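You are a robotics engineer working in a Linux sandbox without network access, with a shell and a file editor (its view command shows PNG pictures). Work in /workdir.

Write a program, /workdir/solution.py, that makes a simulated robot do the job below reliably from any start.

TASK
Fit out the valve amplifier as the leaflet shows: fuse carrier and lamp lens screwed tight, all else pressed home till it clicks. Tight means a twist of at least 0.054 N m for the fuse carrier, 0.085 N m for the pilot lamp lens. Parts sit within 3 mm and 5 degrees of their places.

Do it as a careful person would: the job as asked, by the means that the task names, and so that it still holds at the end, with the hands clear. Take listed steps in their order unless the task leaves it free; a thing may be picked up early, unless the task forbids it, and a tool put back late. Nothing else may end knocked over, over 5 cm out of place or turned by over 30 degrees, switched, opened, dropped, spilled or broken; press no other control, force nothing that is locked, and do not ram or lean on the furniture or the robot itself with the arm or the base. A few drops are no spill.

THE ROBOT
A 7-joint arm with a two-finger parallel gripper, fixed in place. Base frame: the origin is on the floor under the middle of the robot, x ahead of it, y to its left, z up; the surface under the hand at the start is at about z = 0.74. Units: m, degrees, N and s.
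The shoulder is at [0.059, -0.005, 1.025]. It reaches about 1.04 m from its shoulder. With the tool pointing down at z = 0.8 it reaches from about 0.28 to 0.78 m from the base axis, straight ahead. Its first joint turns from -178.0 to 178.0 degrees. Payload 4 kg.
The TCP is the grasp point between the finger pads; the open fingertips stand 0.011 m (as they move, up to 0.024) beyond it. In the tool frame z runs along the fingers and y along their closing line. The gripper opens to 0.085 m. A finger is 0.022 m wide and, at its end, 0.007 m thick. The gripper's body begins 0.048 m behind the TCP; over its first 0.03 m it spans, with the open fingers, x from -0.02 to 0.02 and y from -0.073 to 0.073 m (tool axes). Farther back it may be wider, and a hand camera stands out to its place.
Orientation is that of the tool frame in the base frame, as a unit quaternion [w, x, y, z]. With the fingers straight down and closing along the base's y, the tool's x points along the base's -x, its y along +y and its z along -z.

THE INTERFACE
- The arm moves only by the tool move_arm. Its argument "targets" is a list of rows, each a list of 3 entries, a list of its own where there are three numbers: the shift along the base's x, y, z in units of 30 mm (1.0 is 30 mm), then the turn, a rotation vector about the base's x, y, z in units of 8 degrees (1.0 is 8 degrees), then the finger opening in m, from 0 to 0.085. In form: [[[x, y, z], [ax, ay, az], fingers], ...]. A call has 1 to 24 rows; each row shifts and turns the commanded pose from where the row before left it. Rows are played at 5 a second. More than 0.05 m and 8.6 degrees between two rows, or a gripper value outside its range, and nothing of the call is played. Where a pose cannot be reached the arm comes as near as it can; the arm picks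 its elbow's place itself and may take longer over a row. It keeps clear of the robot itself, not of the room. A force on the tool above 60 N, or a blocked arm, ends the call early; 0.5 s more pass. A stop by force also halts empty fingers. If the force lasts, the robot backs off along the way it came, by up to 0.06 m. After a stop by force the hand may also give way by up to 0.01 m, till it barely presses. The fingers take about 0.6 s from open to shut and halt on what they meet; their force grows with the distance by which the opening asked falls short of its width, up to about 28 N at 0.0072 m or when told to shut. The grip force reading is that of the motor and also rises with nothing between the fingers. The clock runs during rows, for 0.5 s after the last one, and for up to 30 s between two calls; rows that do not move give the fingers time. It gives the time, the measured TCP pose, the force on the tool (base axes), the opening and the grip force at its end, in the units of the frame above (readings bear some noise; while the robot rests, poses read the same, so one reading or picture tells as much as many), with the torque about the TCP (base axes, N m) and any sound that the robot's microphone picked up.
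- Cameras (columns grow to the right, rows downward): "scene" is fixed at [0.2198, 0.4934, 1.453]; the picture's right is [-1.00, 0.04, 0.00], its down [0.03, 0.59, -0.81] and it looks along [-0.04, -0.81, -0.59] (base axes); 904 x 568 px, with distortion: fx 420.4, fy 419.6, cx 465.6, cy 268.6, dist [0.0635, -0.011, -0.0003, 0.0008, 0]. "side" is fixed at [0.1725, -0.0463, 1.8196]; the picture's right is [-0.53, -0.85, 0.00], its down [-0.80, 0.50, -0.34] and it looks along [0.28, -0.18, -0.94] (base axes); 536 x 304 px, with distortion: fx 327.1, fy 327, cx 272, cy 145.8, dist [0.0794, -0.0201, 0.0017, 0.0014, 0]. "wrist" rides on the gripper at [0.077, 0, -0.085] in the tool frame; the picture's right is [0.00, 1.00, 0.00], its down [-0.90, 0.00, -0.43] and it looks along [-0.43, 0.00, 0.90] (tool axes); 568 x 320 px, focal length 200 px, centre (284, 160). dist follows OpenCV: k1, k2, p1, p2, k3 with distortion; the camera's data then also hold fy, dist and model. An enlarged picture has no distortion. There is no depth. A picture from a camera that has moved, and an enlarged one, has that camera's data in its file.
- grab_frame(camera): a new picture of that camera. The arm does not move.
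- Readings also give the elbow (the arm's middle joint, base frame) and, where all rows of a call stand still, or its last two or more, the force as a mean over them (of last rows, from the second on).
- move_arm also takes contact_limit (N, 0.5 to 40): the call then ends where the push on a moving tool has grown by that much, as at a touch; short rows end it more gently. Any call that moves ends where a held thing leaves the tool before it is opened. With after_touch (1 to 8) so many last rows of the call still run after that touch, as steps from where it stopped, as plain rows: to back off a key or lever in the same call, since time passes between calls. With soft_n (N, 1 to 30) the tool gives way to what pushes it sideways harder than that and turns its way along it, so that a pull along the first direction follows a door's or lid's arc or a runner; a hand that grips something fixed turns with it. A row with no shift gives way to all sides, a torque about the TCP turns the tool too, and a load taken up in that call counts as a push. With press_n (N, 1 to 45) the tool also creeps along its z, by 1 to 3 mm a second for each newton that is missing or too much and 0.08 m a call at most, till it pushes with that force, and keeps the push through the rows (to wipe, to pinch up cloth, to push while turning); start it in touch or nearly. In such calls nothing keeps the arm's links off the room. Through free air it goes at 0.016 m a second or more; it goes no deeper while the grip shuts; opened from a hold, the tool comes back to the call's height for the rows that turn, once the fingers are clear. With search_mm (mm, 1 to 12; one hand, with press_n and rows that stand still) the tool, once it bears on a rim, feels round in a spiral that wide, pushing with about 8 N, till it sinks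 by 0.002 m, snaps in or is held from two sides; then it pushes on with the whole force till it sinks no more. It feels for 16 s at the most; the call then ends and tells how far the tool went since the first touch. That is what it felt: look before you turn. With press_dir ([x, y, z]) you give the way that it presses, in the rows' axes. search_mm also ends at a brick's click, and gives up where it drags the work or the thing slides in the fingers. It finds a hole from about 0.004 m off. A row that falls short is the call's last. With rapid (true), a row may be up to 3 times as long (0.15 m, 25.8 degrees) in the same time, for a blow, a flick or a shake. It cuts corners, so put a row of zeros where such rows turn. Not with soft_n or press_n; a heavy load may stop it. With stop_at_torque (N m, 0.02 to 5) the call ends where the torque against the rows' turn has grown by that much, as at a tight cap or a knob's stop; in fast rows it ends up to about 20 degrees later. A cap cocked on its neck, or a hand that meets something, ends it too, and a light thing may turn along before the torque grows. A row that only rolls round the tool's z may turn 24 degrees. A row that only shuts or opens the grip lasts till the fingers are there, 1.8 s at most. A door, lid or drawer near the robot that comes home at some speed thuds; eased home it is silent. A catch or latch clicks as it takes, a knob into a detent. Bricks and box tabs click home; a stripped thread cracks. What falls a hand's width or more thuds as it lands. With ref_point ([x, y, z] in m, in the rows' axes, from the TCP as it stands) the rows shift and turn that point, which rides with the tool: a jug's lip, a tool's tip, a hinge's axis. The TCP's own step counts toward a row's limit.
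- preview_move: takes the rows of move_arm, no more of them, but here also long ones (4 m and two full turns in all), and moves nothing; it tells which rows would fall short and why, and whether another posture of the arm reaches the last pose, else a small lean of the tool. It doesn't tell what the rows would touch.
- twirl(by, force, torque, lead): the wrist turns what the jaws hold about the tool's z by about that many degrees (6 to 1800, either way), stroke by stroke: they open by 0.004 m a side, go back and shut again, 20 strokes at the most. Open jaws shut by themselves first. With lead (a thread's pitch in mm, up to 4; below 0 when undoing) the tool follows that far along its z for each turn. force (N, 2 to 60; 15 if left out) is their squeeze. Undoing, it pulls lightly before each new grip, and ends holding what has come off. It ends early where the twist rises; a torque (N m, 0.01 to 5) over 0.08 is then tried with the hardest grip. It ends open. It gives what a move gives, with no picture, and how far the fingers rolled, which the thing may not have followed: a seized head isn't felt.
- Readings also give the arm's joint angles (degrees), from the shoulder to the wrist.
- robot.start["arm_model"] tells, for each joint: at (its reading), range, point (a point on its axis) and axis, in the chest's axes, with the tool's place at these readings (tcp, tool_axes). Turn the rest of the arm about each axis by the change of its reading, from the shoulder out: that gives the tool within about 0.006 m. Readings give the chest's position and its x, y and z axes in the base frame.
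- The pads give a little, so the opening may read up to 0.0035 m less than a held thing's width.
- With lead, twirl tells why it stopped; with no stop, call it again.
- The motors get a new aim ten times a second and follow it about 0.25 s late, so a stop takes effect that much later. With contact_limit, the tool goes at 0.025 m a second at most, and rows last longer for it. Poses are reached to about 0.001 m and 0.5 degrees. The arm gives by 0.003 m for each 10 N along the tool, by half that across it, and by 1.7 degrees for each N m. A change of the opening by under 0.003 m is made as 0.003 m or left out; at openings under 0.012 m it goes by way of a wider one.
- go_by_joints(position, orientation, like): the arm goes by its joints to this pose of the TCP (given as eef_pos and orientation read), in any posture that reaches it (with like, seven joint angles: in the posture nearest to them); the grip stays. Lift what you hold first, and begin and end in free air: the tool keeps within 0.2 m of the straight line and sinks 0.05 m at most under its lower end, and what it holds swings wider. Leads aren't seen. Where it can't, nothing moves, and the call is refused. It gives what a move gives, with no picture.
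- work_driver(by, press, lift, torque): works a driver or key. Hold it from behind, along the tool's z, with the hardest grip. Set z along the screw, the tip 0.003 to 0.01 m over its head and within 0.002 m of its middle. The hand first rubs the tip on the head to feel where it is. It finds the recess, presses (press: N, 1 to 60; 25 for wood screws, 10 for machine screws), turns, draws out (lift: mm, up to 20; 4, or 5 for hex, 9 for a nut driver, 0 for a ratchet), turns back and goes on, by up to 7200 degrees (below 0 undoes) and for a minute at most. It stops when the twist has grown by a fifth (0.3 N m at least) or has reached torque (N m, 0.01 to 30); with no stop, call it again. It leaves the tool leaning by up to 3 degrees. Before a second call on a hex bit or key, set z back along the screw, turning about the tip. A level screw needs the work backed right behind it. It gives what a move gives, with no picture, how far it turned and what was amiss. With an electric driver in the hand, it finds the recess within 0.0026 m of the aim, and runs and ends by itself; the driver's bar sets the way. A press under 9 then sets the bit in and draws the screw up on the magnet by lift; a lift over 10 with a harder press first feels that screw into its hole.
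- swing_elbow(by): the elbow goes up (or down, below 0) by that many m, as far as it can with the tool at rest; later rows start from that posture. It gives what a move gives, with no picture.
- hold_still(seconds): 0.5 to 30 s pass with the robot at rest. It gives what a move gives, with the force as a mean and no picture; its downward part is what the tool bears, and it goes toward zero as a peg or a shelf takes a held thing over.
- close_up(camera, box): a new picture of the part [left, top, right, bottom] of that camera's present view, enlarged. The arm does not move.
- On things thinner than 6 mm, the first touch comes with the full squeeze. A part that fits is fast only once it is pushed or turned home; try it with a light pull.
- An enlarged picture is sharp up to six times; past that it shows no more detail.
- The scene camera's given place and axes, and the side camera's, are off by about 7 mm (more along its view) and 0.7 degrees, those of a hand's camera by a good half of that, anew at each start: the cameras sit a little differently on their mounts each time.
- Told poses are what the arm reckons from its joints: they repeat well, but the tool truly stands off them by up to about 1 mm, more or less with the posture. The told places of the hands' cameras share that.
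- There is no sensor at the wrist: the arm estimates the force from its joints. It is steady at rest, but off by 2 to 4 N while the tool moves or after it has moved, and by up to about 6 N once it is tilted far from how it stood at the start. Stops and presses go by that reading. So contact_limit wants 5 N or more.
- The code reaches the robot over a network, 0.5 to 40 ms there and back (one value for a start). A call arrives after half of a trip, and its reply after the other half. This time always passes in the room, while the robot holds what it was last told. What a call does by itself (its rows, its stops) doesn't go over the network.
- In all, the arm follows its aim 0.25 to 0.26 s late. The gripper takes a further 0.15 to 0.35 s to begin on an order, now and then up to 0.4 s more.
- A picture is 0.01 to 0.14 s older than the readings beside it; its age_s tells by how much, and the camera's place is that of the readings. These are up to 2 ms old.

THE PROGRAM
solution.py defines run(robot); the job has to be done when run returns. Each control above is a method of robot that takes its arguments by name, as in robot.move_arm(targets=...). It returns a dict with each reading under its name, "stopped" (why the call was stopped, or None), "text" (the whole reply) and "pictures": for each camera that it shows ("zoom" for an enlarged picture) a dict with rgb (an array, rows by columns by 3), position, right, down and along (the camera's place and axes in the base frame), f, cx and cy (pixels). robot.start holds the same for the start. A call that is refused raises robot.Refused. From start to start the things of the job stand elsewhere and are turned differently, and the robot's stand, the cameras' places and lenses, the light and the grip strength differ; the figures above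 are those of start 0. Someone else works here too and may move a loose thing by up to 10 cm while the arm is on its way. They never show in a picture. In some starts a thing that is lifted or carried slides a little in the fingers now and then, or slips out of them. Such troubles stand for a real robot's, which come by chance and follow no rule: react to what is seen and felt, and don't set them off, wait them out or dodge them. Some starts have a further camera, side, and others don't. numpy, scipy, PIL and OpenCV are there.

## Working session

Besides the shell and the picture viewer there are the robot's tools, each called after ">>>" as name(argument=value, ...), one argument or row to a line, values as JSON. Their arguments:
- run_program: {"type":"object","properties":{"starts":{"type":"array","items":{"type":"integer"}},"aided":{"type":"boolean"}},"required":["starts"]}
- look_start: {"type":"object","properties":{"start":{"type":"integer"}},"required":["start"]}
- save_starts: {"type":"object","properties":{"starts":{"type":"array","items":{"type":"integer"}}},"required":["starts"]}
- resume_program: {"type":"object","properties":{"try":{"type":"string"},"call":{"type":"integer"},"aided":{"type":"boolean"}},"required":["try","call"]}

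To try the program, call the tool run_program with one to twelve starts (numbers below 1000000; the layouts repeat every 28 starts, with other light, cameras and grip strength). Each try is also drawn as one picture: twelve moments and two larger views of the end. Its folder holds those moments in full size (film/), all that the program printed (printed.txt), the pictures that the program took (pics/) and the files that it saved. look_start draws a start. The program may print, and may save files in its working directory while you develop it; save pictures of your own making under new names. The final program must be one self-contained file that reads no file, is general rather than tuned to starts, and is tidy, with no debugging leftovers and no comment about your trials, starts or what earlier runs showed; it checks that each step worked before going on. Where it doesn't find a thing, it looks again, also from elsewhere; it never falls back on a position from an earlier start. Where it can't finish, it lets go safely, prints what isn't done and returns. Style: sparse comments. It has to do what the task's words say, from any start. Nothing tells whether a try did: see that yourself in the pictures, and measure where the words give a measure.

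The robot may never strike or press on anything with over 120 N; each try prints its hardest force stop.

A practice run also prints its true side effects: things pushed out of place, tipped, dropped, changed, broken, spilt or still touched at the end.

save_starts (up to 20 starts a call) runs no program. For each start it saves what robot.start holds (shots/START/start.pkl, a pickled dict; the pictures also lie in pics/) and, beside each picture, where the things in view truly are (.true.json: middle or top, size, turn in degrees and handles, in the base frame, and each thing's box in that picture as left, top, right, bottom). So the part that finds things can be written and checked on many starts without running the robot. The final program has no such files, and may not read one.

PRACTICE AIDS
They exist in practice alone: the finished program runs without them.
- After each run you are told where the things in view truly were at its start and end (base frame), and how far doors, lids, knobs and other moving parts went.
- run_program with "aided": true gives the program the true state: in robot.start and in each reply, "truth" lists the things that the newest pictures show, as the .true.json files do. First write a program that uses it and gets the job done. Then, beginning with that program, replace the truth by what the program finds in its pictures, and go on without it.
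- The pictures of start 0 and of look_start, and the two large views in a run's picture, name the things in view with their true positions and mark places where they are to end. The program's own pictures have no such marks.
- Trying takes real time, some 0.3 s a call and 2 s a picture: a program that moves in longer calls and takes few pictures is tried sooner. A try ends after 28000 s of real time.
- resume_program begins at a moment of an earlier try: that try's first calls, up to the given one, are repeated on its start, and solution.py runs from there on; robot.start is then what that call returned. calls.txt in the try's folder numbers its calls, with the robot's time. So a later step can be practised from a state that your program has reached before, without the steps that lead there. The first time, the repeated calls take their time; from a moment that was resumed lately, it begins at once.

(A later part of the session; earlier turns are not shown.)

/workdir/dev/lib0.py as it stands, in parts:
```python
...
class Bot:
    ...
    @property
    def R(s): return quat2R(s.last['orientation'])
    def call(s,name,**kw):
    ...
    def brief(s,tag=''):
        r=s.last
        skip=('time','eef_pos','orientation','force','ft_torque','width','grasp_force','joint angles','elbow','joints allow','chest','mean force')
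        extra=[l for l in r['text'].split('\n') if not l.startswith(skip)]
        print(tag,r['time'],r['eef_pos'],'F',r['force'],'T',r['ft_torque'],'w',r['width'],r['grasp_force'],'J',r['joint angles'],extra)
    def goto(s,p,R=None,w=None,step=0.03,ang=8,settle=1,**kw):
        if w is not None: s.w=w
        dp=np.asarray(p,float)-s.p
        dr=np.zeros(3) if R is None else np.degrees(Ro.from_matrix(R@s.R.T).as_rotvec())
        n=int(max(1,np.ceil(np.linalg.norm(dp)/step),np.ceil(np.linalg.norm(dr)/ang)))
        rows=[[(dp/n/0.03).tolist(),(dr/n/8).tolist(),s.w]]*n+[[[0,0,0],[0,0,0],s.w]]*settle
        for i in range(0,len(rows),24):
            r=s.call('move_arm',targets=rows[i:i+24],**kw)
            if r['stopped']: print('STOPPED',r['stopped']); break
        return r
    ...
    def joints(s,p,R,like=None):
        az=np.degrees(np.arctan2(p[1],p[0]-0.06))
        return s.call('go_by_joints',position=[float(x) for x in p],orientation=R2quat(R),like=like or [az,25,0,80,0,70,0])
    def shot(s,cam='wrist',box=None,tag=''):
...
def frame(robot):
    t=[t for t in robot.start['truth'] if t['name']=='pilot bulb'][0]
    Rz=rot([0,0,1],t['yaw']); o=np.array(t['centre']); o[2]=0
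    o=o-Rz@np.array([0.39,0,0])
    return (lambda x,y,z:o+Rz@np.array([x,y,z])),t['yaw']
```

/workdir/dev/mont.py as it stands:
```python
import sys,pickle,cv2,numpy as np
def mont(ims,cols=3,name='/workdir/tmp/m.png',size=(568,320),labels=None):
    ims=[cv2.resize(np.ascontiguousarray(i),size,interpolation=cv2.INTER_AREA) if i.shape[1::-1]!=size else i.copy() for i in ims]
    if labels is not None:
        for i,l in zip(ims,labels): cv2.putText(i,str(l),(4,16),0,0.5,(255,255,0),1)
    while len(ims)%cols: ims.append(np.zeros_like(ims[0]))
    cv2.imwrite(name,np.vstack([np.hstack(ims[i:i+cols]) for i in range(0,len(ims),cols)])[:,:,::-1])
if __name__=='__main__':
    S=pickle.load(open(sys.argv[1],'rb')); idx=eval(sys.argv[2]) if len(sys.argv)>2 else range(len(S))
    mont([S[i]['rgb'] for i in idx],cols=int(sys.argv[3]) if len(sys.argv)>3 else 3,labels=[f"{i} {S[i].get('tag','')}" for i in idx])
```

View /workdir/tmp/ortho.png

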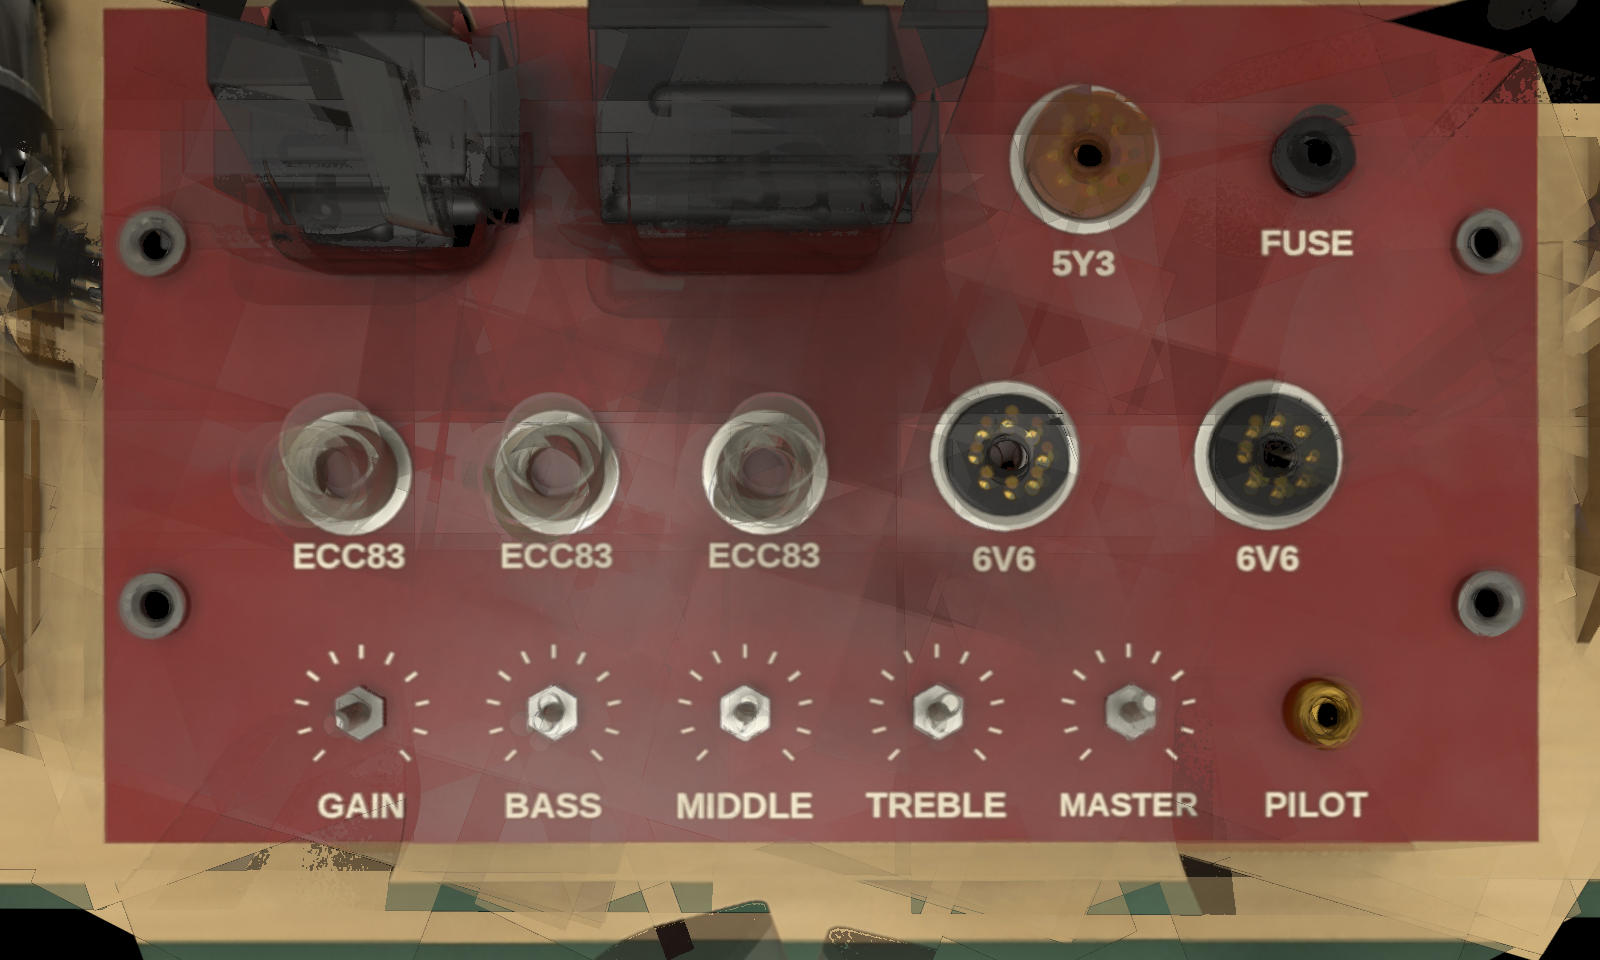

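```bash
mkdir -p /workdir/src; cd /workdir; cat > src/a_math.py <<'EOF'
"""Fits out the valve amplifier in the order of its leaflet.

Everything is planned in the bench frame: origin on the floor under the middle of the chassis,
x to the right along its front, y toward the leaflet, z up. Lengths are in metres.
"""
import itertools
from dataclasses import dataclass, field

import cv2
import numpy as np
from scipy import ndimage
from scipy.optimize import least_squares
from scipy.spatial.transform import Rotation

MM = 0.001
EX, EY, UP = np.eye(3)


class Trouble(Exception):
    """A step did not work out."""


def unit(v):
    v = np.asarray(v, float)
    return v / np.maximum(np.linalg.norm(v, axis=-1, keepdims=True), 1e-12)


def turn(axis, degrees):
    return Rotation.from_rotvec(unit(axis) * np.radians(np.asarray(degrees, float))[..., None]).as_matrix()


def rotvec(matrix):
    return np.degrees(Rotation.from_matrix(matrix).as_rotvec())


def heading(degrees):
    a = np.radians(degrees)
    return np.stack([np.cos(a), np.sin(a), np.zeros_like(a)], -1)


def bearing(v):
    return np.degrees(np.arctan2(v[..., 1], v[..., 0]))


def angle_between(a, b):
    return np.degrees(np.arccos(np.clip((unit(a) * unit(b)).sum(-1), -1, 1)))


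def wrap(degrees):
    return (degrees + 180) % 360 - 180


def hand_axes(azimuth, lean=0.0):
    """Tool axes with the camera toward azimuth and the fingers leaning that way from straight down."""
    return turn(UP, azimuth) @ turn(EY, -np.asarray(lean, float)) @ np.diag([1.0, -1.0, -1.0])


def cross_axes(axis):
    a = unit(np.cross(axis, EX if abs(axis[0]) < 0.8 else EY))
    return a, np.cross(axis, a)


EOF
cat > src/c_arm.py <<'EOF'
# ---------------------------------------------------------------- arm

UPPER_ARM, FOREARM, WRIST_TO_TCP = 0.4208, 0.3144, 0.3095
JOINT_LOW = np.array([-175, -126, -175, 2, -175, -117, -175])
JOINT_HIGH = np.array([175, 126, 175, 145, 175, 117, 175])
JOINT_MARGIN = np.array([15, 10, 10, 12, 12, 6, 12])
FLANGE = np.diag([-1.0, -1.0, 1.0])
FULL_OPEN = 0.085


class Kinematics:
    """The arm as a shoulder, an elbow and a wrist, in the bench frame."""

    def __init__(self, shoulder, yaw):
        self.shoulder = shoulder
        self.base = turn(UP, yaw)

    def forward(self, q):
        r = self.base @ turn(UP, q[..., 0]) @ turn(EY, q[..., 1]) @ turn(UP, -q[..., 2])
        p = self.shoulder + UPPER_ARM * r[..., 2]
        r = r @ turn(EY, q[..., 3])
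        p = p + FOREARM * r[..., 2]
        r = r @ turn(UP, -q[..., 4]) @ turn(EY, q[..., 5]) @ turn(UP, -q[..., 6]) @ FLANGE
        return p + WRIST_TO_TCP * r[..., 2], r

    def inverse(self, p, r, swivel=0.0):
        """Joint angles for poses, and by how many degrees they keep inside the usable range."""
        w = (p - WRIST_TO_TCP * r[..., 2] - self.shoulder) @ self.base
        r = self.base.T @ r
        d = np.linalg.norm(w, axis=-1)
        bend = (d ** 2 - UPPER_ARM ** 2 - FOREARM ** 2) / (2 * UPPER_ARM * FOREARM)
        q4 = np.arccos(np.clip(bend, -1, 1))
        lift = np.arctan2(FOREARM * np.sin(q4), UPPER_ARM + FOREARM * np.cos(q4))
        q2 = np.degrees(np.arccos(w[..., 2] / d) - lift)
        upper = turn(w, np.full(d.shape, swivel)) @ turn(UP, bearing(w)) @ turn(EY, q2)
        side = np.where(q2 < 0, -1.0, 1.0)
        q1 = np.arctan2(side * upper[..., 1, 2], side * upper[..., 0, 2])
        q2 = side * np.arccos(np.clip(upper[..., 2, 2], -1, 1))
        q3 = -np.arctan2(side * upper[..., 2, 1], -side * upper[..., 2, 0])
        hand = np.swapaxes(upper @ turn(EY, np.degrees(q4)), -1, -2) @ r @ FLANGE
        side = np.where(hand[..., 0, 2] < -0.2 * np.abs(hand[..., 1, 2]), -1.0, 1.0)
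        q5 = -np.arctan2(side * hand[..., 1, 2], side * hand[..., 0, 2])
        q6 = side * np.arccos(np.clip(hand[..., 2, 2], -1, 1))
        q7 = -np.arctan2(side * hand[..., 2, 1], -side * hand[..., 2, 0])
        q = np.degrees(np.stack([q1, q2, q3, q4, q5, q6, q7], -1))
        room = (np.minimum(q - JOINT_LOW, JOINT_HIGH - q) - JOINT_MARGIN).min(-1)
        return q, room - 100 * np.maximum(bend - 1, 0)

    def room(self, p, r):
        return self.inverse(p, r)[1]


class Arm:
    """The robot's controls, with poses in the bench frame."""

    def __init__(self, robot):
        self.robot = robot
        self.reading = robot.start
        self.opening = FULL_OPEN
        self.set_bench(np.zeros(3), 0.0)

    def set_bench(self, origin, yaw):
        self.origin, self.yaw, self.axes = np.asarray(origin, float), yaw, turn(UP, yaw)
        start = self.robot.start
        points = np.array(start["arm_model"]["point"])
        shoulder = np.array(start["chest position"]) + [points[0, 0], points[0, 1], points[1, 2]]
        self.kin = Kinematics((shoulder - self.origin) @ self.axes, -yaw)

    @property
    def p(self):
        return (np.array(self.reading["eef_pos"]) - self.origin) @ self.axes

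    @property
    def r(self):
        return self.axes.T @ Rotation.from_quat(np.roll(self.reading["orientation"], -1)).as_matrix()

    @property
    def q(self):
        return np.array(self.reading["joint angles"])

    @property
    def force(self):
        return np.array(self.reading.get("mean force", self.reading["force"])) @ self.axes

    @property
    def width(self):
        return self.reading["width"]

    def call(self, name, **arguments):
        self.reading = getattr(self.robot, name)(**arguments)
        return self.reading

    def row(self, shift=(0, 0, 0), spin=(0, 0, 0)):
        return [(self.axes @ shift / 0.03).tolist(), (self.axes @ spin / 8).tolist(), float(self.opening)]

    def play(self, rows, **options):
        for i in range(0, len(rows), 24):
            reply = self.call("move_arm", targets=rows[i:i + 24], **options)
            if reply["stopped"] or "out of reach" in reply["text"]:
                break
        return reply

    def follow(self, poses, step=0.045, rest=1, **options):
        """Goes through the poses in straight pieces, easing in and out."""
        ps = np.array([self.p] + [p for p, _ in poses])
        rs = np.array([self.r] + [r for _, r in poses])
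        spins = rotvec(rs[1:] @ np.swapaxes(rs[:-1], 1, 2))
        cost = np.maximum(np.linalg.norm(np.diff(ps, axis=0), axis=1) / step, np.linalg.norm(spins, axis=1) / 8.2)
        marks = np.r_[0, np.cumsum(cost + 1e-9)]
        paces = np.r_[0.5, np.ones(int(marks[-1])), 0.5] if marks[-1] > 0.5 else np.ones(1)
        rows, p, r = [], ps[0], rs[0]
        for s in np.cumsum(paces) / paces.sum() * marks[-1]:
            i = min(np.searchsorted(marks, s) - 1, len(cost) - 1)
            t = (s - marks[i]) / (marks[i + 1] - marks[i])
            p_next = ps[i] + t * (ps[i + 1] - ps[i])
            r_next = Rotation.from_rotvec(np.radians(t * spins[i])).as_matrix() @ rs[i]
            rows.append(self.row(p_next - p, rotvec(r_next @ r.T)))
            p, r = p_next, r_next
        return self.play(rows + [self.row()] * rest, **options)

    def line(self, p, r=None, **options):
        return self.follow([(p, self.r if r is None else r)], **options)

    def shift(self, by, **options):
        return self.line(self.p + by, **options)

    def fingers(self, opening):
        self.opening = opening
        return self.play([self.row()])

    def by_joints(self, p, r):
        quaternion = np.roll(Rotation.from_matrix(self.axes @ r).as_quat(), 1)
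        return self.call("go_by_joints", position=(self.origin + self.axes @ p).tolist(),
                         orientation=quaternion.tolist(), like=self.kin.inverse(p, r)[0].tolist())


EOF
cat > dev/t_ik.py <<'EOF'
exec(open('/workdir/src/a_math.py').read()); exec(open('/workdir/src/c_arm.py').read())
np.set_printoptions(precision=4,suppress=True,linewidth=160)
k=Kinematics(np.array([0.06,0,1.025]),0)
print(k.forward(np.array([-14.9, 13.3, 26.1, 77.2, -5.8, 90.9, -139.6])))
q=np.random.uniform([-90,10,-1e-9,10,-80,-110,-170],[90,80,0,130,80,110,170],(1000,7))
p,r=k.forward(q); q2,room=k.inverse(p,r); print(np.abs(q-q2).max(0))
q2,room=k.inverse(p,r,30.); p2,r2=k.forward(q2); print(abs(p-p2).max(),abs(r-r2).max())
print(k.inverse(p[0],r[0]))
EOF
python3 dev/t_ik.py
```

```text
(array([ 0.3929, -0.228 ,  1.1295]), array([[-1.    , -0.0016, -0.0013],
       [-0.0016,  1.    ,  0.0009],
       [ 0.0013,  0.0009, -1.    ]]))
[  0.       0.       0.       0.     180.     141.5866 180.    ]
4.551914400963142e-15 1.4654943925052066e-14
(array([ 87.0228,  46.3376,  -0.    , 110.821 ,   0.04  , -62.7414, -51.9396]), np.float64(22.1789978542987))
```

```bash
cd /workdir; cat > src/d_eyes.py <<'EOF'
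# ---------------------------------------------------------------- cameras


class View:
    """A picture with its camera's place and axes in the bench frame."""

    def __init__(self, picture, arm, mount=None):
        self.picture, self.rgb = picture, picture["rgb"]
        self.focal = np.array([picture["f"], picture.get("fy", picture["f"])])
        self.centre = np.array([picture["cx"], picture["cy"]]) - 0.5
        self.dist = picture.get("dist")
        self.on_hand = mount is not None
        self.place(arm.origin, arm.axes, np.zeros(6) if mount is None else mount)

    def place(self, origin, bench_axes, mount):
        u, _, v = np.linalg.svd(np.array([self.picture[k] for k in ("right", "down", "along")]).T)
        told = u @ v
        self.at = (self.picture["position"] + told @ mount[:3] - origin) @ bench_axes
        self.axes = bench_axes.T @ told @ Rotation.from_rotvec(mount[3:]).as_matrix()
        return self

    def project(self, points):
        local = (points - self.at) @ self.axes
        xy = local[..., :2] / np.maximum(local[..., 2:], 1e-3)
        if self.dist is not None:
            k1, k2, p1, p2, k3 = self.dist
            x, y = xy[..., 0], xy[..., 1]
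            rr = np.minimum(x * x + y * y, 3.0)
            gain = 1 + rr * (k1 + rr * (k2 + rr * k3))
            xy = np.stack([x * gain + 2 * p1 * x * y + p2 * (rr + 2 * x * x),
                           y * gain + p1 * (rr + 2 * y * y) + 2 * p2 * x * y], -1)
        return xy * self.focal + self.centre

    def rays(self, pixels):
        xy = (np.asarray(pixels, float) - self.centre) / self.focal
        if self.dist is not None:
            xy = cv2.undistortPoints(xy.reshape(-1, 1, 2), np.eye(3), np.asarray(self.dist)).reshape(xy.shape)
        return np.concatenate([xy, np.ones(xy.shape[:-1] + (1,))], -1) @ self.axes.T

    def on_level(self, pixels, z):
        rays = self.rays(pixels)
        return self.at + rays * (z - self.at[2]) / np.minimum(rays[..., 2:], -1e-3)

    def inside(self, pixels, border=0):
        h, w = self.rgb.shape[:2]
        u, v = pixels[..., 0], pixels[..., 1]
        return (u >= border) & (u <= w - 1 - border) & (v >= border) & (v <= h - 1 - border)

    def flatten(self, image, middle, half, step):
        """The picture as a map of the level plane through middle; rows run along y."""
        xs, ys = (np.arange(-round(h / step), round(h / step) + 1) * step for h in half)
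        grid = np.stack([*np.meshgrid(xs, ys), np.zeros((len(ys), len(xs)))], -1) + middle
        uv = self.project(grid).astype(np.float32)
        return cv2.remap(image, uv[..., 0], uv[..., 1], cv2.INTER_LINEAR), self.inside(uv)


class Eyes:
    """Takes pictures, and knows how the hand camera truly sits."""

    def __init__(self, arm):
        self.arm = arm
        self.mount = np.zeros(6)
        self.wide = arm.robot.start["pictures"]["wrist"]
        self.size = np.array(self.wide["rgb"].shape[1::-1])
        self.told = View(self.wide, arm, self.mount)
        self.told = (self.told.at - arm.p) @ arm.r, arm.r.T @ self.told.axes

    @property
    def in_tool(self):
        at, axes = self.told
        return at + axes @ self.mount[:3], axes @ Rotation.from_rotvec(self.mount[3:]).as_matrix()

    def pose_for(self, point, distance, azimuth, lean, above=0.0):
        """A tool pose that shows the point, so many degrees above the picture's middle."""
        at, axes = self.in_tool
        r = hand_axes(azimuth, lean)
        sight = axes @ [0, -np.sin(np.radians(above)), np.cos(np.radians(above))]
        return point - r @ (at + distance * sight), r

    def wrist(self, point=None, span=None):
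        """A picture from the hand; with a point, enlarged so that it shows a ball of that span there."""
        arm = self.arm
        if point is None:
            picture = arm.robot.grab_frame(camera="wrist")["pictures"]["wrist"]
        else:
            at, axes = self.in_tool
            local = ((point - arm.p) @ arm.r - at) @ axes
            focal = self.wide["f"]
            stretch = np.linalg.norm(local) / local[2]
            zoom = np.clip(self.size[1] * local[2] / (focal * span * stretch), 1.01, 6)
            half = self.size / 2 / zoom
            middle = np.clip(local[:2] / local[2] * focal + self.size / 2, half, self.size - half)
            box = np.r_[middle - half, middle + half]
            picture = arm.robot.close_up(camera="wrist", box=box.tolist())["pictures"]["zoom"]
        view = View(picture, arm, self.mount)
        view.hand = arm.p, arm.r, arm.width
        return view

    def fixed(self, camera):
        return View(self.arm.robot.grab_frame(camera=camera)["pictures"][camera], self.arm)


EOF
cat > src/e_calib.py <<'EOF'
# ---------------------------------------------------------------- finding the chassis


def redness(rgb):
    rgb = rgb.astype(np.float32) + 4
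    r, g, b = np.moveaxis(rgb, -1, 0)
    return (r > 1.3 * g) & (r - g > 15) & (g - b < 0.3 * (r - g))


def greenness(rgb):
    r, g, b = np.moveaxis(rgb.astype(np.float32) + 4, -1, 0)
    return (g > 1.12 * r) & (g > 1.02 * b)


def woodiness(rgb):
    r, g, b = np.moveaxis(rgb.astype(np.float32) + 4, -1, 0)
    return (r > 1.05 * g) & (r < 1.5 * g) & (g > 1.18 * b) & (r > 70)


def rough_bench(views, shoulder):
    """Middle and turn of the red chassis on its wooden board; the views are in the base frame."""
    step, middle = 0.005, np.array([shoulder[0] + 0.3, shoulder[1], 0])
    red, wood = 0, 0
    for view in views:
        half = (0.7, 0.9)
        red = red + view.flatten(redness(view.rgb).astype(np.float32), middle + UP * DECK, half, step)[0]
        wood = wood + view.flatten(woodiness(view.rgb).astype(np.float32), middle + UP * BOARD, half, step)[0]
    grid = np.stack(np.meshgrid(*[np.arange(-90, 91) * step] * 2), -1)
    best = (0, None, None)
    for yaw in range(-90, 90, 2):
        x, y = np.abs(grid @ turn(UP, yaw)[:2, :2]).transpose(2, 0, 1)
        top = (x < DECK_HALF[0]) & (y < DECK_HALF[1])
        rim = (x < DECK_HALF[0] + 0.03) & (y < DECK_HALF[1] + 0.03) & ~top
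        board = (x > 0.23) & (x < 0.41) & (y < 0.12)
        score = (cv2.filter2D(red, -1, (top - 0.5 * rim).astype(np.float32) / top.sum(), borderType=0)
                 + cv2.filter2D(wood, -1, 0.4 * board.astype(np.float32) / board.sum(), borderType=0))
        j, i = np.unravel_index(score.argmax(), score.shape)
        if score[j, i] > best[0]:
            best = score[j, i], middle + np.array([i - score.shape[1] // 2, j - score.shape[0] // 2, 0]) * step, yaw
    score, origin, yaw = best
    if score < 0.35:
        return None
    return origin, yaw if heading(yaw + 90) @ (origin - shoulder) > 0 else wrap(yaw + 180)


def dial_pattern(step, dials=((0.0, 0.0),), half=(0.02, 0.02)):
    xs, ys = (np.arange(-round(h / step), round(h / step) + 1) * step for h in half)
    x, y = np.meshgrid(xs, ys)
    pattern = np.zeros(x.shape, np.float32)
    for (cx, cy), a in itertools.product(dials, np.radians(np.linspace(-45, 225, 11))):
        along = (x - cx) * np.cos(a) + (y - cy) * np.sin(a) - 0.0154
        across = (y - cy) * np.cos(a) - (x - cx) * np.sin(a)
        pattern += np.exp(-(along / 0.0019) ** 4 - (across / max(0.0007, 1.3 * step)) ** 2)
    return pattern


def fine_marks(view, middle, half, step):
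    """Thin bright marks on the plane through middle."""
    flat, seen = view.flatten(view.rgb[..., 1].astype(np.float32), middle, half, step)
    size = int(0.003 / step) | 1
    flat = cv2.GaussianBlur(flat, (0, 0), 0.8)
    return np.minimum(cv2.morphologyEx(flat, cv2.MORPH_TOPHAT, np.ones((size, size), np.uint8)), 90) * seen


def peak(score):
    j, i = np.unravel_index(score.argmax(), score.shape)
    spot = np.array([i, j], float)
    if 0 < i < score.shape[1] - 1 and 0 < j < score.shape[0] - 1:
        for k, (a, b, c) in enumerate((score[j, i - 1:i + 2], score[j - 1:j + 2, i])):
            spot[k] += (a - c) / (2 * (a - 2 * b + c) - 1e-9)
    return spot - (np.array(score.shape[::-1]) - 1) / 2, score[j, i]


def find_dial_row(view):
    """Shift and turn of the row of dials from where it is thought to be, and how well it matches."""
    step, middle = 0.0005, DIALS.mean(0)
    marks = fine_marks(view, middle, (0.165, 0.07), step)
    best = (0, None, None)
    for yaw in np.arange(-5, 5.1, 0.5):
        pattern = dial_pattern(step, ((DIALS - middle) @ turn(UP, yaw).T)[:, :2], (0.12, 0.03))
        spot, score = peak(cv2.matchTemplate(marks, pattern, cv2.TM_CCOEFF_NORMED))
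        if score > best[0]:
            best = score, middle + np.r_[spot * step, 0] - turn(UP, yaw) @ middle, yaw
    return best


def find_dials(view, reach):
    """Pairs of a dial's place and its pixel, for the dials that the view shows whole."""
    step, found = 0.0002, []
    pattern = dial_pattern(step)
    x, y = np.meshgrid(*[np.linspace(-0.02, 0.02, len(pattern))] * 2)
    ring = (np.abs(np.hypot(x, y) - 0.0155) < 0.0035).astype(np.float32)
    for dial in DIALS:
        if not view.inside(view.project(dial + 0.018 * heading(np.arange(0, 360, 45)))).all():
            continue
        marks = fine_marks(view, dial, (0.02 + reach,) * 2, step)
        spot, score = peak(np.nan_to_num(cv2.matchTemplate(marks, pattern, cv2.TM_CCOEFF_NORMED, mask=ring),
                                         posinf=0, neginf=0))
        if score > 0.7:
            found.append((dial, view.project(dial + np.r_[spot * step, 0])))
    return found


def fit_mount(arm, eyes, sightings):
    """Fits the bench frame and the hand camera's mount to the dials seen; gives the misfit."""
    def misfit(x):
        errors = [x[4:7] / 0.005 * 0.1, x[7:] / 0.007 * 0.1, [x[2] / 0.001 * 0.1]]
        for view, dials in sightings:
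            view.place(x[:3], turn(UP, np.degrees(x[3])), x[4:])
            errors += [(view.on_level(pixel, DECK) - dial)[:2] / MM for dial, pixel in dials]
        return np.concatenate(errors)

    fit = least_squares(misfit, np.r_[arm.origin, np.radians(arm.yaw), eyes.mount], x_scale=0.001,
                        loss="soft_l1", f_scale=0.3)
    arm.set_bench(fit.x[:3], np.degrees(fit.x[3]))
    eyes.mount = fit.x[4:]
    return np.sqrt(np.mean(misfit(fit.x)[7:] ** 2)) * MM


EOF
cat > src/b_model.py <<'EOF'
TABLE, BOARD, DECK = 0.740, 0.754, 0.804
DECK_HALF = (0.180, 0.105)
DIALS = np.array([[x, -0.072, DECK] for x in (-0.115, -0.067, -0.019, 0.029, 0.077)])
EOF
cat > dev/load.py <<'EOF'
import glob,pickle,time,sys
for _f in sorted(glob.glob('/workdir/src/*.py')): exec(compile(open(_f).read(),_f,'exec'))
np.set_printoptions(precision=4,suppress=True,linewidth=170)
sys.path.insert(0,'/workdir/dev')
from mont import mont
class Fake:
    def __init__(s,start): s.start=start
def start_of(n): return pickle.load(open(f'/workdir/shots/{n}/start.pkl','rb'))
def truth_of(n):
    import json
    seen={}
    for f in glob.glob(f'/workdir/shots/{n}/pics/*.true.json'):
        for t in json.load(open(f))['things']: seen[(t['name'],tuple(t['centre']))]=t
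    return list(seen.values())
EOF
cat > dev/t_cal.py <<'EOF'
exec(open('/workdir/dev/load.py').read())
for n in range(14):
    arm=Arm(Fake(start_of(n))); P=arm.robot.start['pictures']
    t=[t for t in truth_of(n) if t['name']=='pilot bulb'][0]; o=np.array(t['centre'])-turn(UP,t['yaw'])@[0.385,-0.014,0]
    t0=time.time()
    for cams in (['scene'],['scene','wrist'],list(P)):
        r=rough_bench([View(P[c],arm) for c in cams],arm.kin.shoulder)
        print(n,len(cams),None if r is None else (((r[0]-o)[:2]*1000).round(),r[1]-t['yaw']),end=' | ')
    print(round(time.time()-t0,1))
S=pickle.load(open('/workdir/runs/006_start0/shots.pkl','rb'))
arm=Arm(Fake(start_of(0))); eyes=Eyes(arm)
arm.set_bench([0.581,-0.348,0],-135)
sight=[]
for s in S:
    if s['tag']!='amp': continue
    v=View(s,arm,eyes.mount); d=find_dials(v,0.008)
    if d: sight.append((v,d))
print(sum(len(d) for v,d in sight), fit_mount(arm,eyes,sight), arm.origin,arm.yaw,eyes.mount[:3]*1000,np.degrees(eyes.mount[3:]))
for v,d in sight: print([((v.on_level(px,DECK)-x)[:2]*1000).round(2).tolist() for x,px in d],[x[0] for x,px in d])
pickle.dump((arm.origin,arm.yaw,eyes.mount),open('/workdir/tmp/cal0.pkl','wb'))
EOF
python3 dev/t_cal.py
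```

```text
0 1 (array([-6., 43.]), -1.0) | 0 2 (array([-11.,  33.]), -1.0) | 0 3 (array([-6.,  8.]), 1.0) | 4.0
1 1 (array([-6., 33.]), 1.0) | 1 2 (array([-6., 28.]), -1.0) | 1 3 (array([-1.,  8.]), 1.0) | 3.6
2 1 (array([ 5., -6.]), 3.0) | 2 2 (array([ 0., -6.]), 3.0) | 2 3 (array([-5., -1.]), 3.0) | 3.5
3 1 (array([-5., 24.]), 1.0) | 3 2 (array([-5., 14.]), 1.0) | 3 3 (array([-0.,  9.]), 3.0) | 3.6
4 1 (array([  4., -12.]), 1.0) | 4 2 (array([4., 3.]), 5.0) | 4 3 (array([ 4., -2.]), 3.0) | 3.6
5 1 (array([-1.,  4.]), -1.0) | 5 2 (array([4., 4.]), 1.0) | 5 3 (array([4., 4.]), 1.0) | 3.7
6 1 (array([-21.,   4.]), 1.0) | 6 2 (array([-16.,   4.]), 1.0) | 6 3 (array([-11.,   4.]), 1.0) | 3.8
7 1 (array([-5.,  4.]), 1.0) | 7 2 (array([-5.,  4.]), 1.0) | 7 3 (array([-5.,  4.]), 1.0) | 3.8
8 1 (array([ 9., 13.]), 1.0) | 8 2 (array([9., 8.]), -1.0) | 8 3 (array([-1., -2.]), -1.0) | 4.0
9 1 (array([ 14., -12.]), 3.0) | 9 2 (array([-1.,  8.]), 1.0) | 9 3 (array([-1.,  8.]), 1.0) | 3.9
10 1 (array([-11.,  -1.]), 1.0) | 10 2 (array([-11.,  -1.]), 1.0) | 10 3 (array([-6.,  4.]), 1.0) | 3.8
11 1 (array([9., 3.]), 1.0) | 11 2 (array([4., 3.]), 1.0) | 11 3 (array([ 4., -2.]), -1.0) | 4.1
12 1 (array([ 5., -2.]), 1.0) | 12 2 (array([ 5., -2.]), 1.0) | 12 3 (array([-0., -2.]), 1.0) | 3.8
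13 1 (array([ 0., -1.]), 1.0) | 13 2 (array([ 0., -1.]), 1.0) | 13 3 (array([ 0., -1.]), 1.0) | 3.7
38 0.00012010321605601176 [ 0.5812 -0.3478 -0.0001] -134.90890575654436 [ 2.6025  0.599  -7.073 ] [-0.0853  0.1829  0.1695]
[[0.03, -0.1], [0.16, -0.04]] [np.float64(-0.115), np.float64(-0.067)]
[[0.15, -0.05], [0.08, -0.05], [0.04, -0.05]] [np.float64(-0.067), np.float64(-0.019), np.float64(0.029)]
[[0.02, -0.1]] [np.float64(0.077)]
[[-0.25, -0.08], [-0.18, -0.02]] [np.float64(-0.115), np.float64(-0.067)]
[[-0.17, 0.03], [-0.21, 0.03], [-0.25, 0.04]] [np.float64(-0.067), np.float64(-0.019), np.float64(0.029)]
[[-0.25, 0.03]] [np.float64(0.077)]
[[-0.08, 0.08]] [np.float64(-0.115)]
[[-0.09, 0.06], [-0.11, 0.06]] [np.float64(-0.019), np.float64(0.029)]
[[-0.19, 0.07]] [np.float64(0.077)]
[[0.06, 0.03]] [np.float64(-0.115)]
[[0.02, -0.02], [-0.01, -0.05]] [np.float64(-0.019), np.float64(0.029)]
[[0.14, -0.06], [0.14, -0.08]] [np.float64(-0.115), np.float64(-0.067)]
[[0.09, -0.03], [0.12, -0.05], [0.18, -0.06]] [np.float64(-0.067), np.float64(-0.019), np.float64(0.029)]
[[0.17, 0.01], [0.26, -0.02]] [np.float64(0.029), np.float64(0.077)]
[[-0.06, 0.14], [-0.09, 0.12]] [np.float64(-0.115), np.float64(-0.067)]
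[[-0.13, 0.09], [-0.16, 0.07], [-0.18, 0.04]] [np.float64(-0.067), np.float64(-0.019), np.float64(0.029)]
[[-0.1, 0.07]] [np.float64(0.077)]
[[0.31, 0.01]] [np.float64(-0.115)]
[[0.24, -0.04], [0.22, -0.08]] [np.float64(-0.019), np.float64(0.029)]
[[0.19, -0.01]] [np.float64(-0.115)]
[[0.04, 0.0]] [np.float64(-0.019)]
[[-0.13, 0.01]] [np.float64(0.077)]
```

```bash
cd /workdir; cat >> src/e_calib.py <<'EOF'
def locate_bench(arm, eyes):
    """Finds the chassis, then calibrates the hand camera on its dials."""
    def look_from_above(origin, yaw):
        arm.set_bench(origin, yaw)
        pose = eyes.pose_for(np.array([0, -0.03, DECK]), 0.36, 90, 25, above=8)
        arm.by_joints(*pose)
        arm.call("hold_still", seconds=0.5)
        arm.set_bench(np.zeros(3), 0.0)
        return eyes.wrist()

    views = [View(picture, arm) for picture in arm.robot.start["pictures"].values()]
    for attempt in range(5):
        arm.set_bench(np.zeros(3), 0.0)
        guess = rough_bench(views, arm.kin.shoulder)
        if guess is None:
            side = (0, 45, -45, 0, 0)[attempt]
            guess = arm.kin.shoulder * [1, 1, 0] + 0.55 * heading(side), side - 90
        above = look_from_above(*guess)
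        views += [above, eyes.fixed("scene")]
        guess = rough_bench([above], arm.kin.shoulder)
        if guess is None:
            continue
        arm.set_bench(*guess)
        score, shift, yaw = find_dial_row(eyes.wrist(DIALS.mean(0), 0.2))
        if score > 0.4:
            arm.set_bench(arm.origin + arm.axes @ shift, arm.yaw + yaw)
            if calibrate(arm, eyes):
                return
    raise Trouble("the chassis was not found")


def calibrate(arm, eyes):
    sightings = []
    for azimuth, lean, distance in ((90, 42, 0.26), (90, 0, 0.17), (20, 5, 0.22), (-15, 0, 0.27),
                                    (160, 5, 0.22), (195, 0, 0.27)):
        arm.by_joints(*eyes.pose_for(DIALS.mean(0), distance, azimuth, lean, above=12))
        arm.call("hold_still", seconds=0.5)
        for middle in (DIALS[:3].mean(0), DIALS[2:].mean(0)):
            view = eyes.wrist(middle, 0.10 if azimuth == 90 else 0.14)
            sightings.append((view, find_dials(view, 0.014)))
        if any(dials for _, dials in sightings):
            error = fit_mount(arm, eyes, sightings)
    return sum(len(dials) for _, dials in sightings) >= 16 and error < 0.5 * MM


EOF
cat > dev/exp.py <<'EOF'
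exec(open('/workdir/dev/load.py').read())
SHOTS=[]
def brief(arm,tag=''):
    r=arm.reading
    skip=('time','eef_pos','orientation','force','ft_torque','width','grasp_force','joint angles','elbow','joints allow','chest','mean force')
    extra=[l for l in r['text'].split('\n') if not l.startswith(skip)]
    print(tag,r['time'],(arm.p*1000).round(1),'F',arm.force.round(1),'T',r['ft_torque'],'w',r['width'],r['grasp_force'],'J',np.round(r['joint angles']).astype(int),extra or '')
def keep(v,tag=''):
    v.tag=tag; SHOTS.append(dict(v.picture,tag=tag,at=v.at,axes=v.axes,hand=getattr(v,'hand',None))); return v
def save(): pickle.dump(SHOTS,open('shots.pkl','wb'))
def fixed_zoom(arm,point,zoom=6,cam='scene'):
    pic=arm.robot.start['pictures'][cam] if 'pictures' in arm.robot.start and cam in arm.robot.start['pictures'] else START['pictures'][cam]
    v=View(pic,arm); size=np.array(v.rgb.shape[1::-1]); half=size/2/zoom
    m=np.clip(v.project(point),half,size-half)
    v=View(arm.robot.close_up(camera=cam,box=np.r_[m-half,m+half].tolist())['pictures']['zoom'],arm); v.hand=arm.p,arm.r,arm.width
    return v
def things(arm,truth,name):
    return [dict(t,c=(np.array(t['centre'])-arm.origin)@arm.axes) for t in truth if name in t['name']]
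def loadviews(path):
    out=[]
    for s in pickle.load(open(path,'rb')):
        v=View.__new__(View); v.picture=s; v.rgb=s['rgb']; v.focal=np.array([s['f'],s.get('fy',s['f'])]); v.centre=np.array([s['cx'],s['cy']])-0.5
        v.dist=s.get('dist'); v.at=s['at']; v.axes=s['axes']; v.tag=s['tag']; v.hand=s.get('hand'); v.on_hand=True; out.append(v)
    return out
EOF
cat > solution.py <<'EOF'
exec(open('/workdir/dev/exp.py').read())
def run(robot):
    arm=Arm(robot); eyes=Eyes(arm)
    locate_bench(arm,eyes); brief(arm,'cal')
    print(arm.origin,arm.yaw,eyes.mount[:3]*1000,np.degrees(eyes.mount[3:]))
    pickle.dump((arm.origin,arm.yaw,eyes.mount),open('cal.pkl','wb'))
    for t in things(arm,robot.start['truth'],''): print(t['name'],(t['c']*1000).round(1))
    pts={'ecc':(-0.066,-0.012),'6v6':(0.046,-0.007),'5y3':(0.066,0.067),'fuse':(0.122,0.067),'pilot':(0.125,-0.072),'pot':(0.077,-0.072),'grom':(0.166,-0.045)}
    for az,lean,d in ((90,65,0.22),(150,55,0.22),(30,55,0.22),(90,20,0.2)):
        arm.by_joints(*eyes.pose_for(np.array([0.06,-0.02,DECK]),d,az,lean,above=10)); arm.call('hold_still',seconds=0.5); brief(arm)
        keep(eyes.wrist(),'wide')
        for k,(x,y) in pts.items(): keep(eyes.wrist(np.array([x,y,DECK+0.005]),0.05),k)
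    for az,lean,d in ((90,65,0.25),(10,60,0.25),(60,20,0.25)):
        arm.by_joints(*eyes.pose_for(np.array([0.32,0,0.78]),d,az,lean,above=10)); arm.call('hold_still',seconds=0.5); brief(arm)
        keep(eyes.wrist(),'wide'); keep(eyes.wrist(np.array([0.255,0,0.79]),0.13),'h1'); keep(eyes.wrist(np.array([0.32,0,0.79]),0.13),'h2'); keep(eyes.wrist(np.array([0.385,0.015,0.78]),0.1),'blk')
    arm.by_joints(*eyes.pose_for(np.array([0,-0.03,DECK]),0.33,90,25))
    for az,lean,d in ((90,65,0.3),(150,60,0.3),(120,30,0.28)):
        arm.by_joints(*eyes.pose_for(np.array([-0.33,-0.02,0.78]),d,az,lean,above=10)); arm.call('hold_still',seconds=0.5); brief(arm)
        keep(eyes.wrist(),'wide'); keep(eyes.wrist(np.array([-0.33,0.003,0.8]),0.13),'r1'); keep(eyes.wrist(np.array([-0.26,-0.064,0.79]),0.08),'r2')
    v=View(robot.start['pictures']['scene'],arm)
    print(v.at,v.axes)
    p=v.at+v.axes[:,2]*0.42
    arm.by_joints(np.array([-0.3,-0.25,1.05]),hand_axes(130,0))
    az=bearing(v.axes[:,2]); el=-np.degrees(np.arcsin(v.axes[2,2]))
    for k,spin in enumerate((0,90)):
        z=v.axes[:,1]; x=turn(z,spin)@v.axes[:,2]; r=np.array([x,np.cross(z,x),z]).T
        print(arm.kin.inverse(p,r))
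        try: arm.by_joints(p,r)
        except robot.Refused as e: print(e); continue
        brief(arm)
        for w in ((0.085,0.045,0.02,0.0) if k==0 else (0.03,)):
            arm.fingers(w); arm.call('hold_still',seconds=0.5); keep(fixed_zoom(arm,p-0.04*z,2.5),f'grip{w}')
        keep(fixed_zoom(arm,p-0.12*z,1.3),'hand')
    save()
EOF
```

```text
(no output)
```

>>> run_program(
  starts=[0],
  aided=true,
)

```text
start 0: the program crashed; ended at 48 s after 25 calls; force stops 0; side effects: none; picture: runs/007_start0/film.png
truly, at the start (base frame, m): valve shield middle [0.677, 0.015, 0.754], turned 132.0 degrees; small valve middle [0.812, -0.027, 0.79], turned -135.0 degrees; valve shield middle [0.629, -0.002, 0.754], turned 106.0 degrees; small valve middle [0.765, -0.074, 0.79], turned -135.0 degrees; fluted knob middle [0.349, -0.325, 0.749], turned 139.0 degrees; valve shield middle [0.819, 0.045, 0.763], turned 70.0 degrees; black-based power valve middle [0.823, -0.266, 0.769], turned -118.0 degrees; black-based power valve middle [0.778, -0.226, 0.769], turned -56.0 degrees; small valve middle [0.718, -0.12, 0.79], turned -135.0 degrees; brown-based rectifier valve middle [0.815, -0.123, 0.804], turned -135.0 degrees; fuse carrier middle [0.273, -0.652, 0.756], turned -41.0 degrees; pilot bulb middle [0.299, -0.61, 0.788], turned -135.0 degrees; fluted knob middle [0.169, -0.487, 0.749], turned -92.0 degrees; pilot lamp lens middle [0.214, -0.525, 0.769], turned -135.0 degrees; fluted knob middle [0.147, -0.557, 0.749], turned 1.0 degrees; fluted knob middle [0.238, -0.409, 0.749], turned -51.0 degrees
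truly, at the end (base frame, m): valve shield middle [0.677, 0.015, 0.754], turned 132.0 degrees; small valve middle [0.812, -0.027, 0.79], turned -135.0 degrees; valve shield middle [0.629, -0.002, 0.754], turned 106.0 degrees; small valve middle [0.765, -0.074, 0.79], turned -135.0 degrees; fluted knob middle [0.349, -0.325, 0.749], turned 139.0 degrees; valve shield middle [0.819, 0.045, 0.763], turned 70.0 degrees; black-based power valve middle [0.823, -0.266, 0.769], turned -118.0 degrees; black-based power valve middle [0.778, -0.226, 0.769], turned -56.0 degrees; small valve middle [0.718, -0.12, 0.79], turned -135.0 degrees; brown-based rectifier valve middle [0.815, -0.123, 0.804], turned -135.0 degrees; fuse carrier middle [0.273, -0.652, 0.756], turned -41.0 degrees; pilot bulb middle [0.299, -0.61, 0.788], turned -135.0 degrees; fluted knob middle [0.169, -0.487, 0.749], turned -92.0 degrees; pilot lamp lens middle [0.214, -0.525, 0.769], turned -135.0 degrees; fluted knob middle [0.147, -0.557, 0.749], turned 1.0 degrees; fluted knob middle [0.238, -0.409, 0.749], turned -51.0 degrees
Traceback (most recent call last):
  File "solution.py", line 4, in run
    locate_bench(arm,eyes); brief(arm,'cal')
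    ~~~~~~~~~~~~^^^^^^^^^^
  File "/workdir/src/e_calib.py", line 148, in locate_bench
    raise Trouble("the chassis was not found")
<run_path>.Trouble: the chassis was not found
```

```bash
cd /workdir; cat runs/007_start0/calls.txt | head -8; ls runs/007_start0/pics | head -12; cat > dev/t1.py <<'EOF'
exec(open('/workdir/dev/load.py').read())
import json
def pic(path):
    d=json.load(open(path+'.json')); d={k:(np.array(v) if isinstance(v,list) else v) for k,v in d.items()}; d['rgb']=cv2.imread(path+'.png')[:,:,::-1].copy(); return d
arm=Arm(Fake(start_of(0)))
fs=sorted(glob.glob('/workdir/runs/007_start0/pics/*.png'))
w=pic([f for f in fs if 'wrist' in f][1][:-4]); z=pic([f for f in fs if 'zoom' in f][0][:-4])
g=rough_bench([View(w,arm)],arm.kin.shoulder); print(g)
arm.set_bench(*g); v=View(z,arm); print(find_dial_row(v))
m=fine_marks(v,DIALS.mean(0),(0.165,0.07),0.0005)
mont([w['rgb'],z['rgb'],np.dstack([m*2.5]*3).astype(np.uint8),np.dstack([redness(w['rgb'])*255]*3).astype(np.uint8)],2)
EOF
python3 dev/t1.py
```

```text
1 7.9 s go_by_joints
2 8.9 s hold_still
3 8.9 s grab_frame
4 8.9 s grab_frame
5 10.3 s close_up
6 17.6 s go_by_joints
7 18.7 s hold_still
8 18.7 s grab_frame
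000_scene.json
000_scene.png
000_side.json
000_side.png
000_wrist.json
000_wrist.png
004_wrist.json
004_wrist.png
005_scene.json
005_scene.png
006_zoom.json
006_zoom.png
(array([ 0.5851, -0.3401,  0.    ]), -134)
(np.float32(0.25725624), array([-0.0428,  0.0038,  0.    ]), np.float64(-0.5))
```

View /workdir/tmp/m.png

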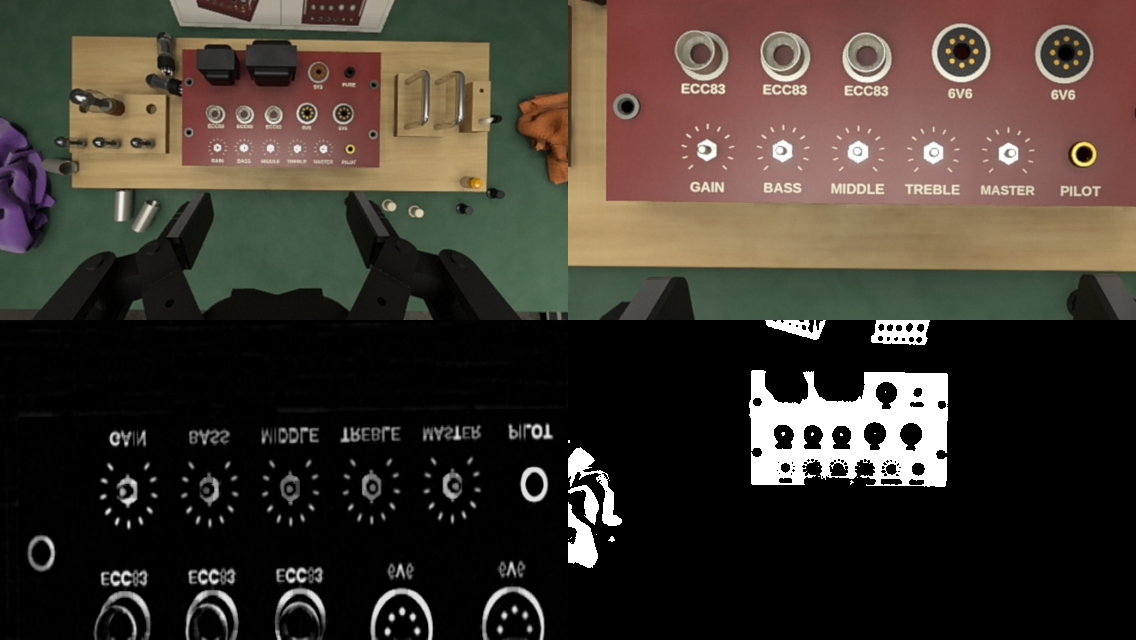

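```bash
cd /workdir; python3 - <<'EOF'
s=open('src/e_calib.py').read()
i=s.index('def find_dial_row'); j=s.index('def find_dials')
s=s[:i]+s[j:]
s=s.replace("(g - b < 0.3 * (r - g))","(np.abs(g - b) < 0.33 * (r - g))")
s=s.replace('''        score, shift, yaw = find_dial_row(eyes.wrist(DIALS.mean(0), 0.2))
        if score > 0.4:
            arm.set_bench(arm.origin + arm.axes @ shift, arm.yaw + yaw)
            if calibrate(arm, eyes):
                return
''','''        if calibrate(arm, eyes):
            return
''')
i=s.index('def dial_pattern'); j=s.index('def fine_marks')
s=s[:i]+'''def dial_pattern(step):
    x, y = np.meshgrid(*[np.arange(-round(0.02 / step), round(0.02 / step) + 1) * step] * 2)
    pattern = np.zeros(x.shape, np.float32)
    for a in np.radians(np.linspace(-45, 225, 11)):
        along, across = x * np.cos(a) + y * np.sin(a) - 0.0154, y * np.cos(a) - x * np.sin(a)
        pattern += np.exp(-(along / 0.0019) ** 4 - (across / 0.0007) ** 2)
    return pattern, (np.abs(np.hypot(x, y) - 0.0155) < 0.0035).astype(np.float32)


'''+s[j:]
s=s.replace('''    pattern = dial_pattern(step)
    x, y = np.meshgrid(*[np.linspace(-0.02, 0.02, len(pattern))] * 2)
    ring = (np.abs(np.hypot(x, y) - 0.0155) < 0.0035).astype(np.float32)
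''','''    pattern, ring = dial_pattern(step)
''')
i=s.index('def calibrate')
s=s[:i]+'''def calibrate(arm, eyes):
    sightings, eyes.mount = [], np.zeros(6)
    for azimuth, lean, distance in ((90, 42, 0.28), (90, 0, 0.17), (20, 5, 0.22), (-15, 0, 0.27),
                                    (160, 5, 0.22), (195, 0, 0.27)):
        arm.by_joints(*eyes.pose_for(DIALS.mean(0), distance, azimuth, lean, above=12))
        arm.call("hold_still", seconds=0.5)
        for middle in (DIALS[:3].mean(0), DIALS[2:].mean(0)):
            view = eyes.wrist(middle, 0.10 if azimuth == 90 else 0.14)
            sightings.append((view, find_dials(view, 0.02)))
        if sum(len(dials) for _, dials in sightings) < 3:
            return False
        error = fit_mount(arm, eyes, sightings)
    return sum(len(dials) for _, dials in sightings) >= 16 and error < 0.5 * MM


'''
open('src/e_calib.py','w').write(s)
EOF
```

```text
(no output)
```

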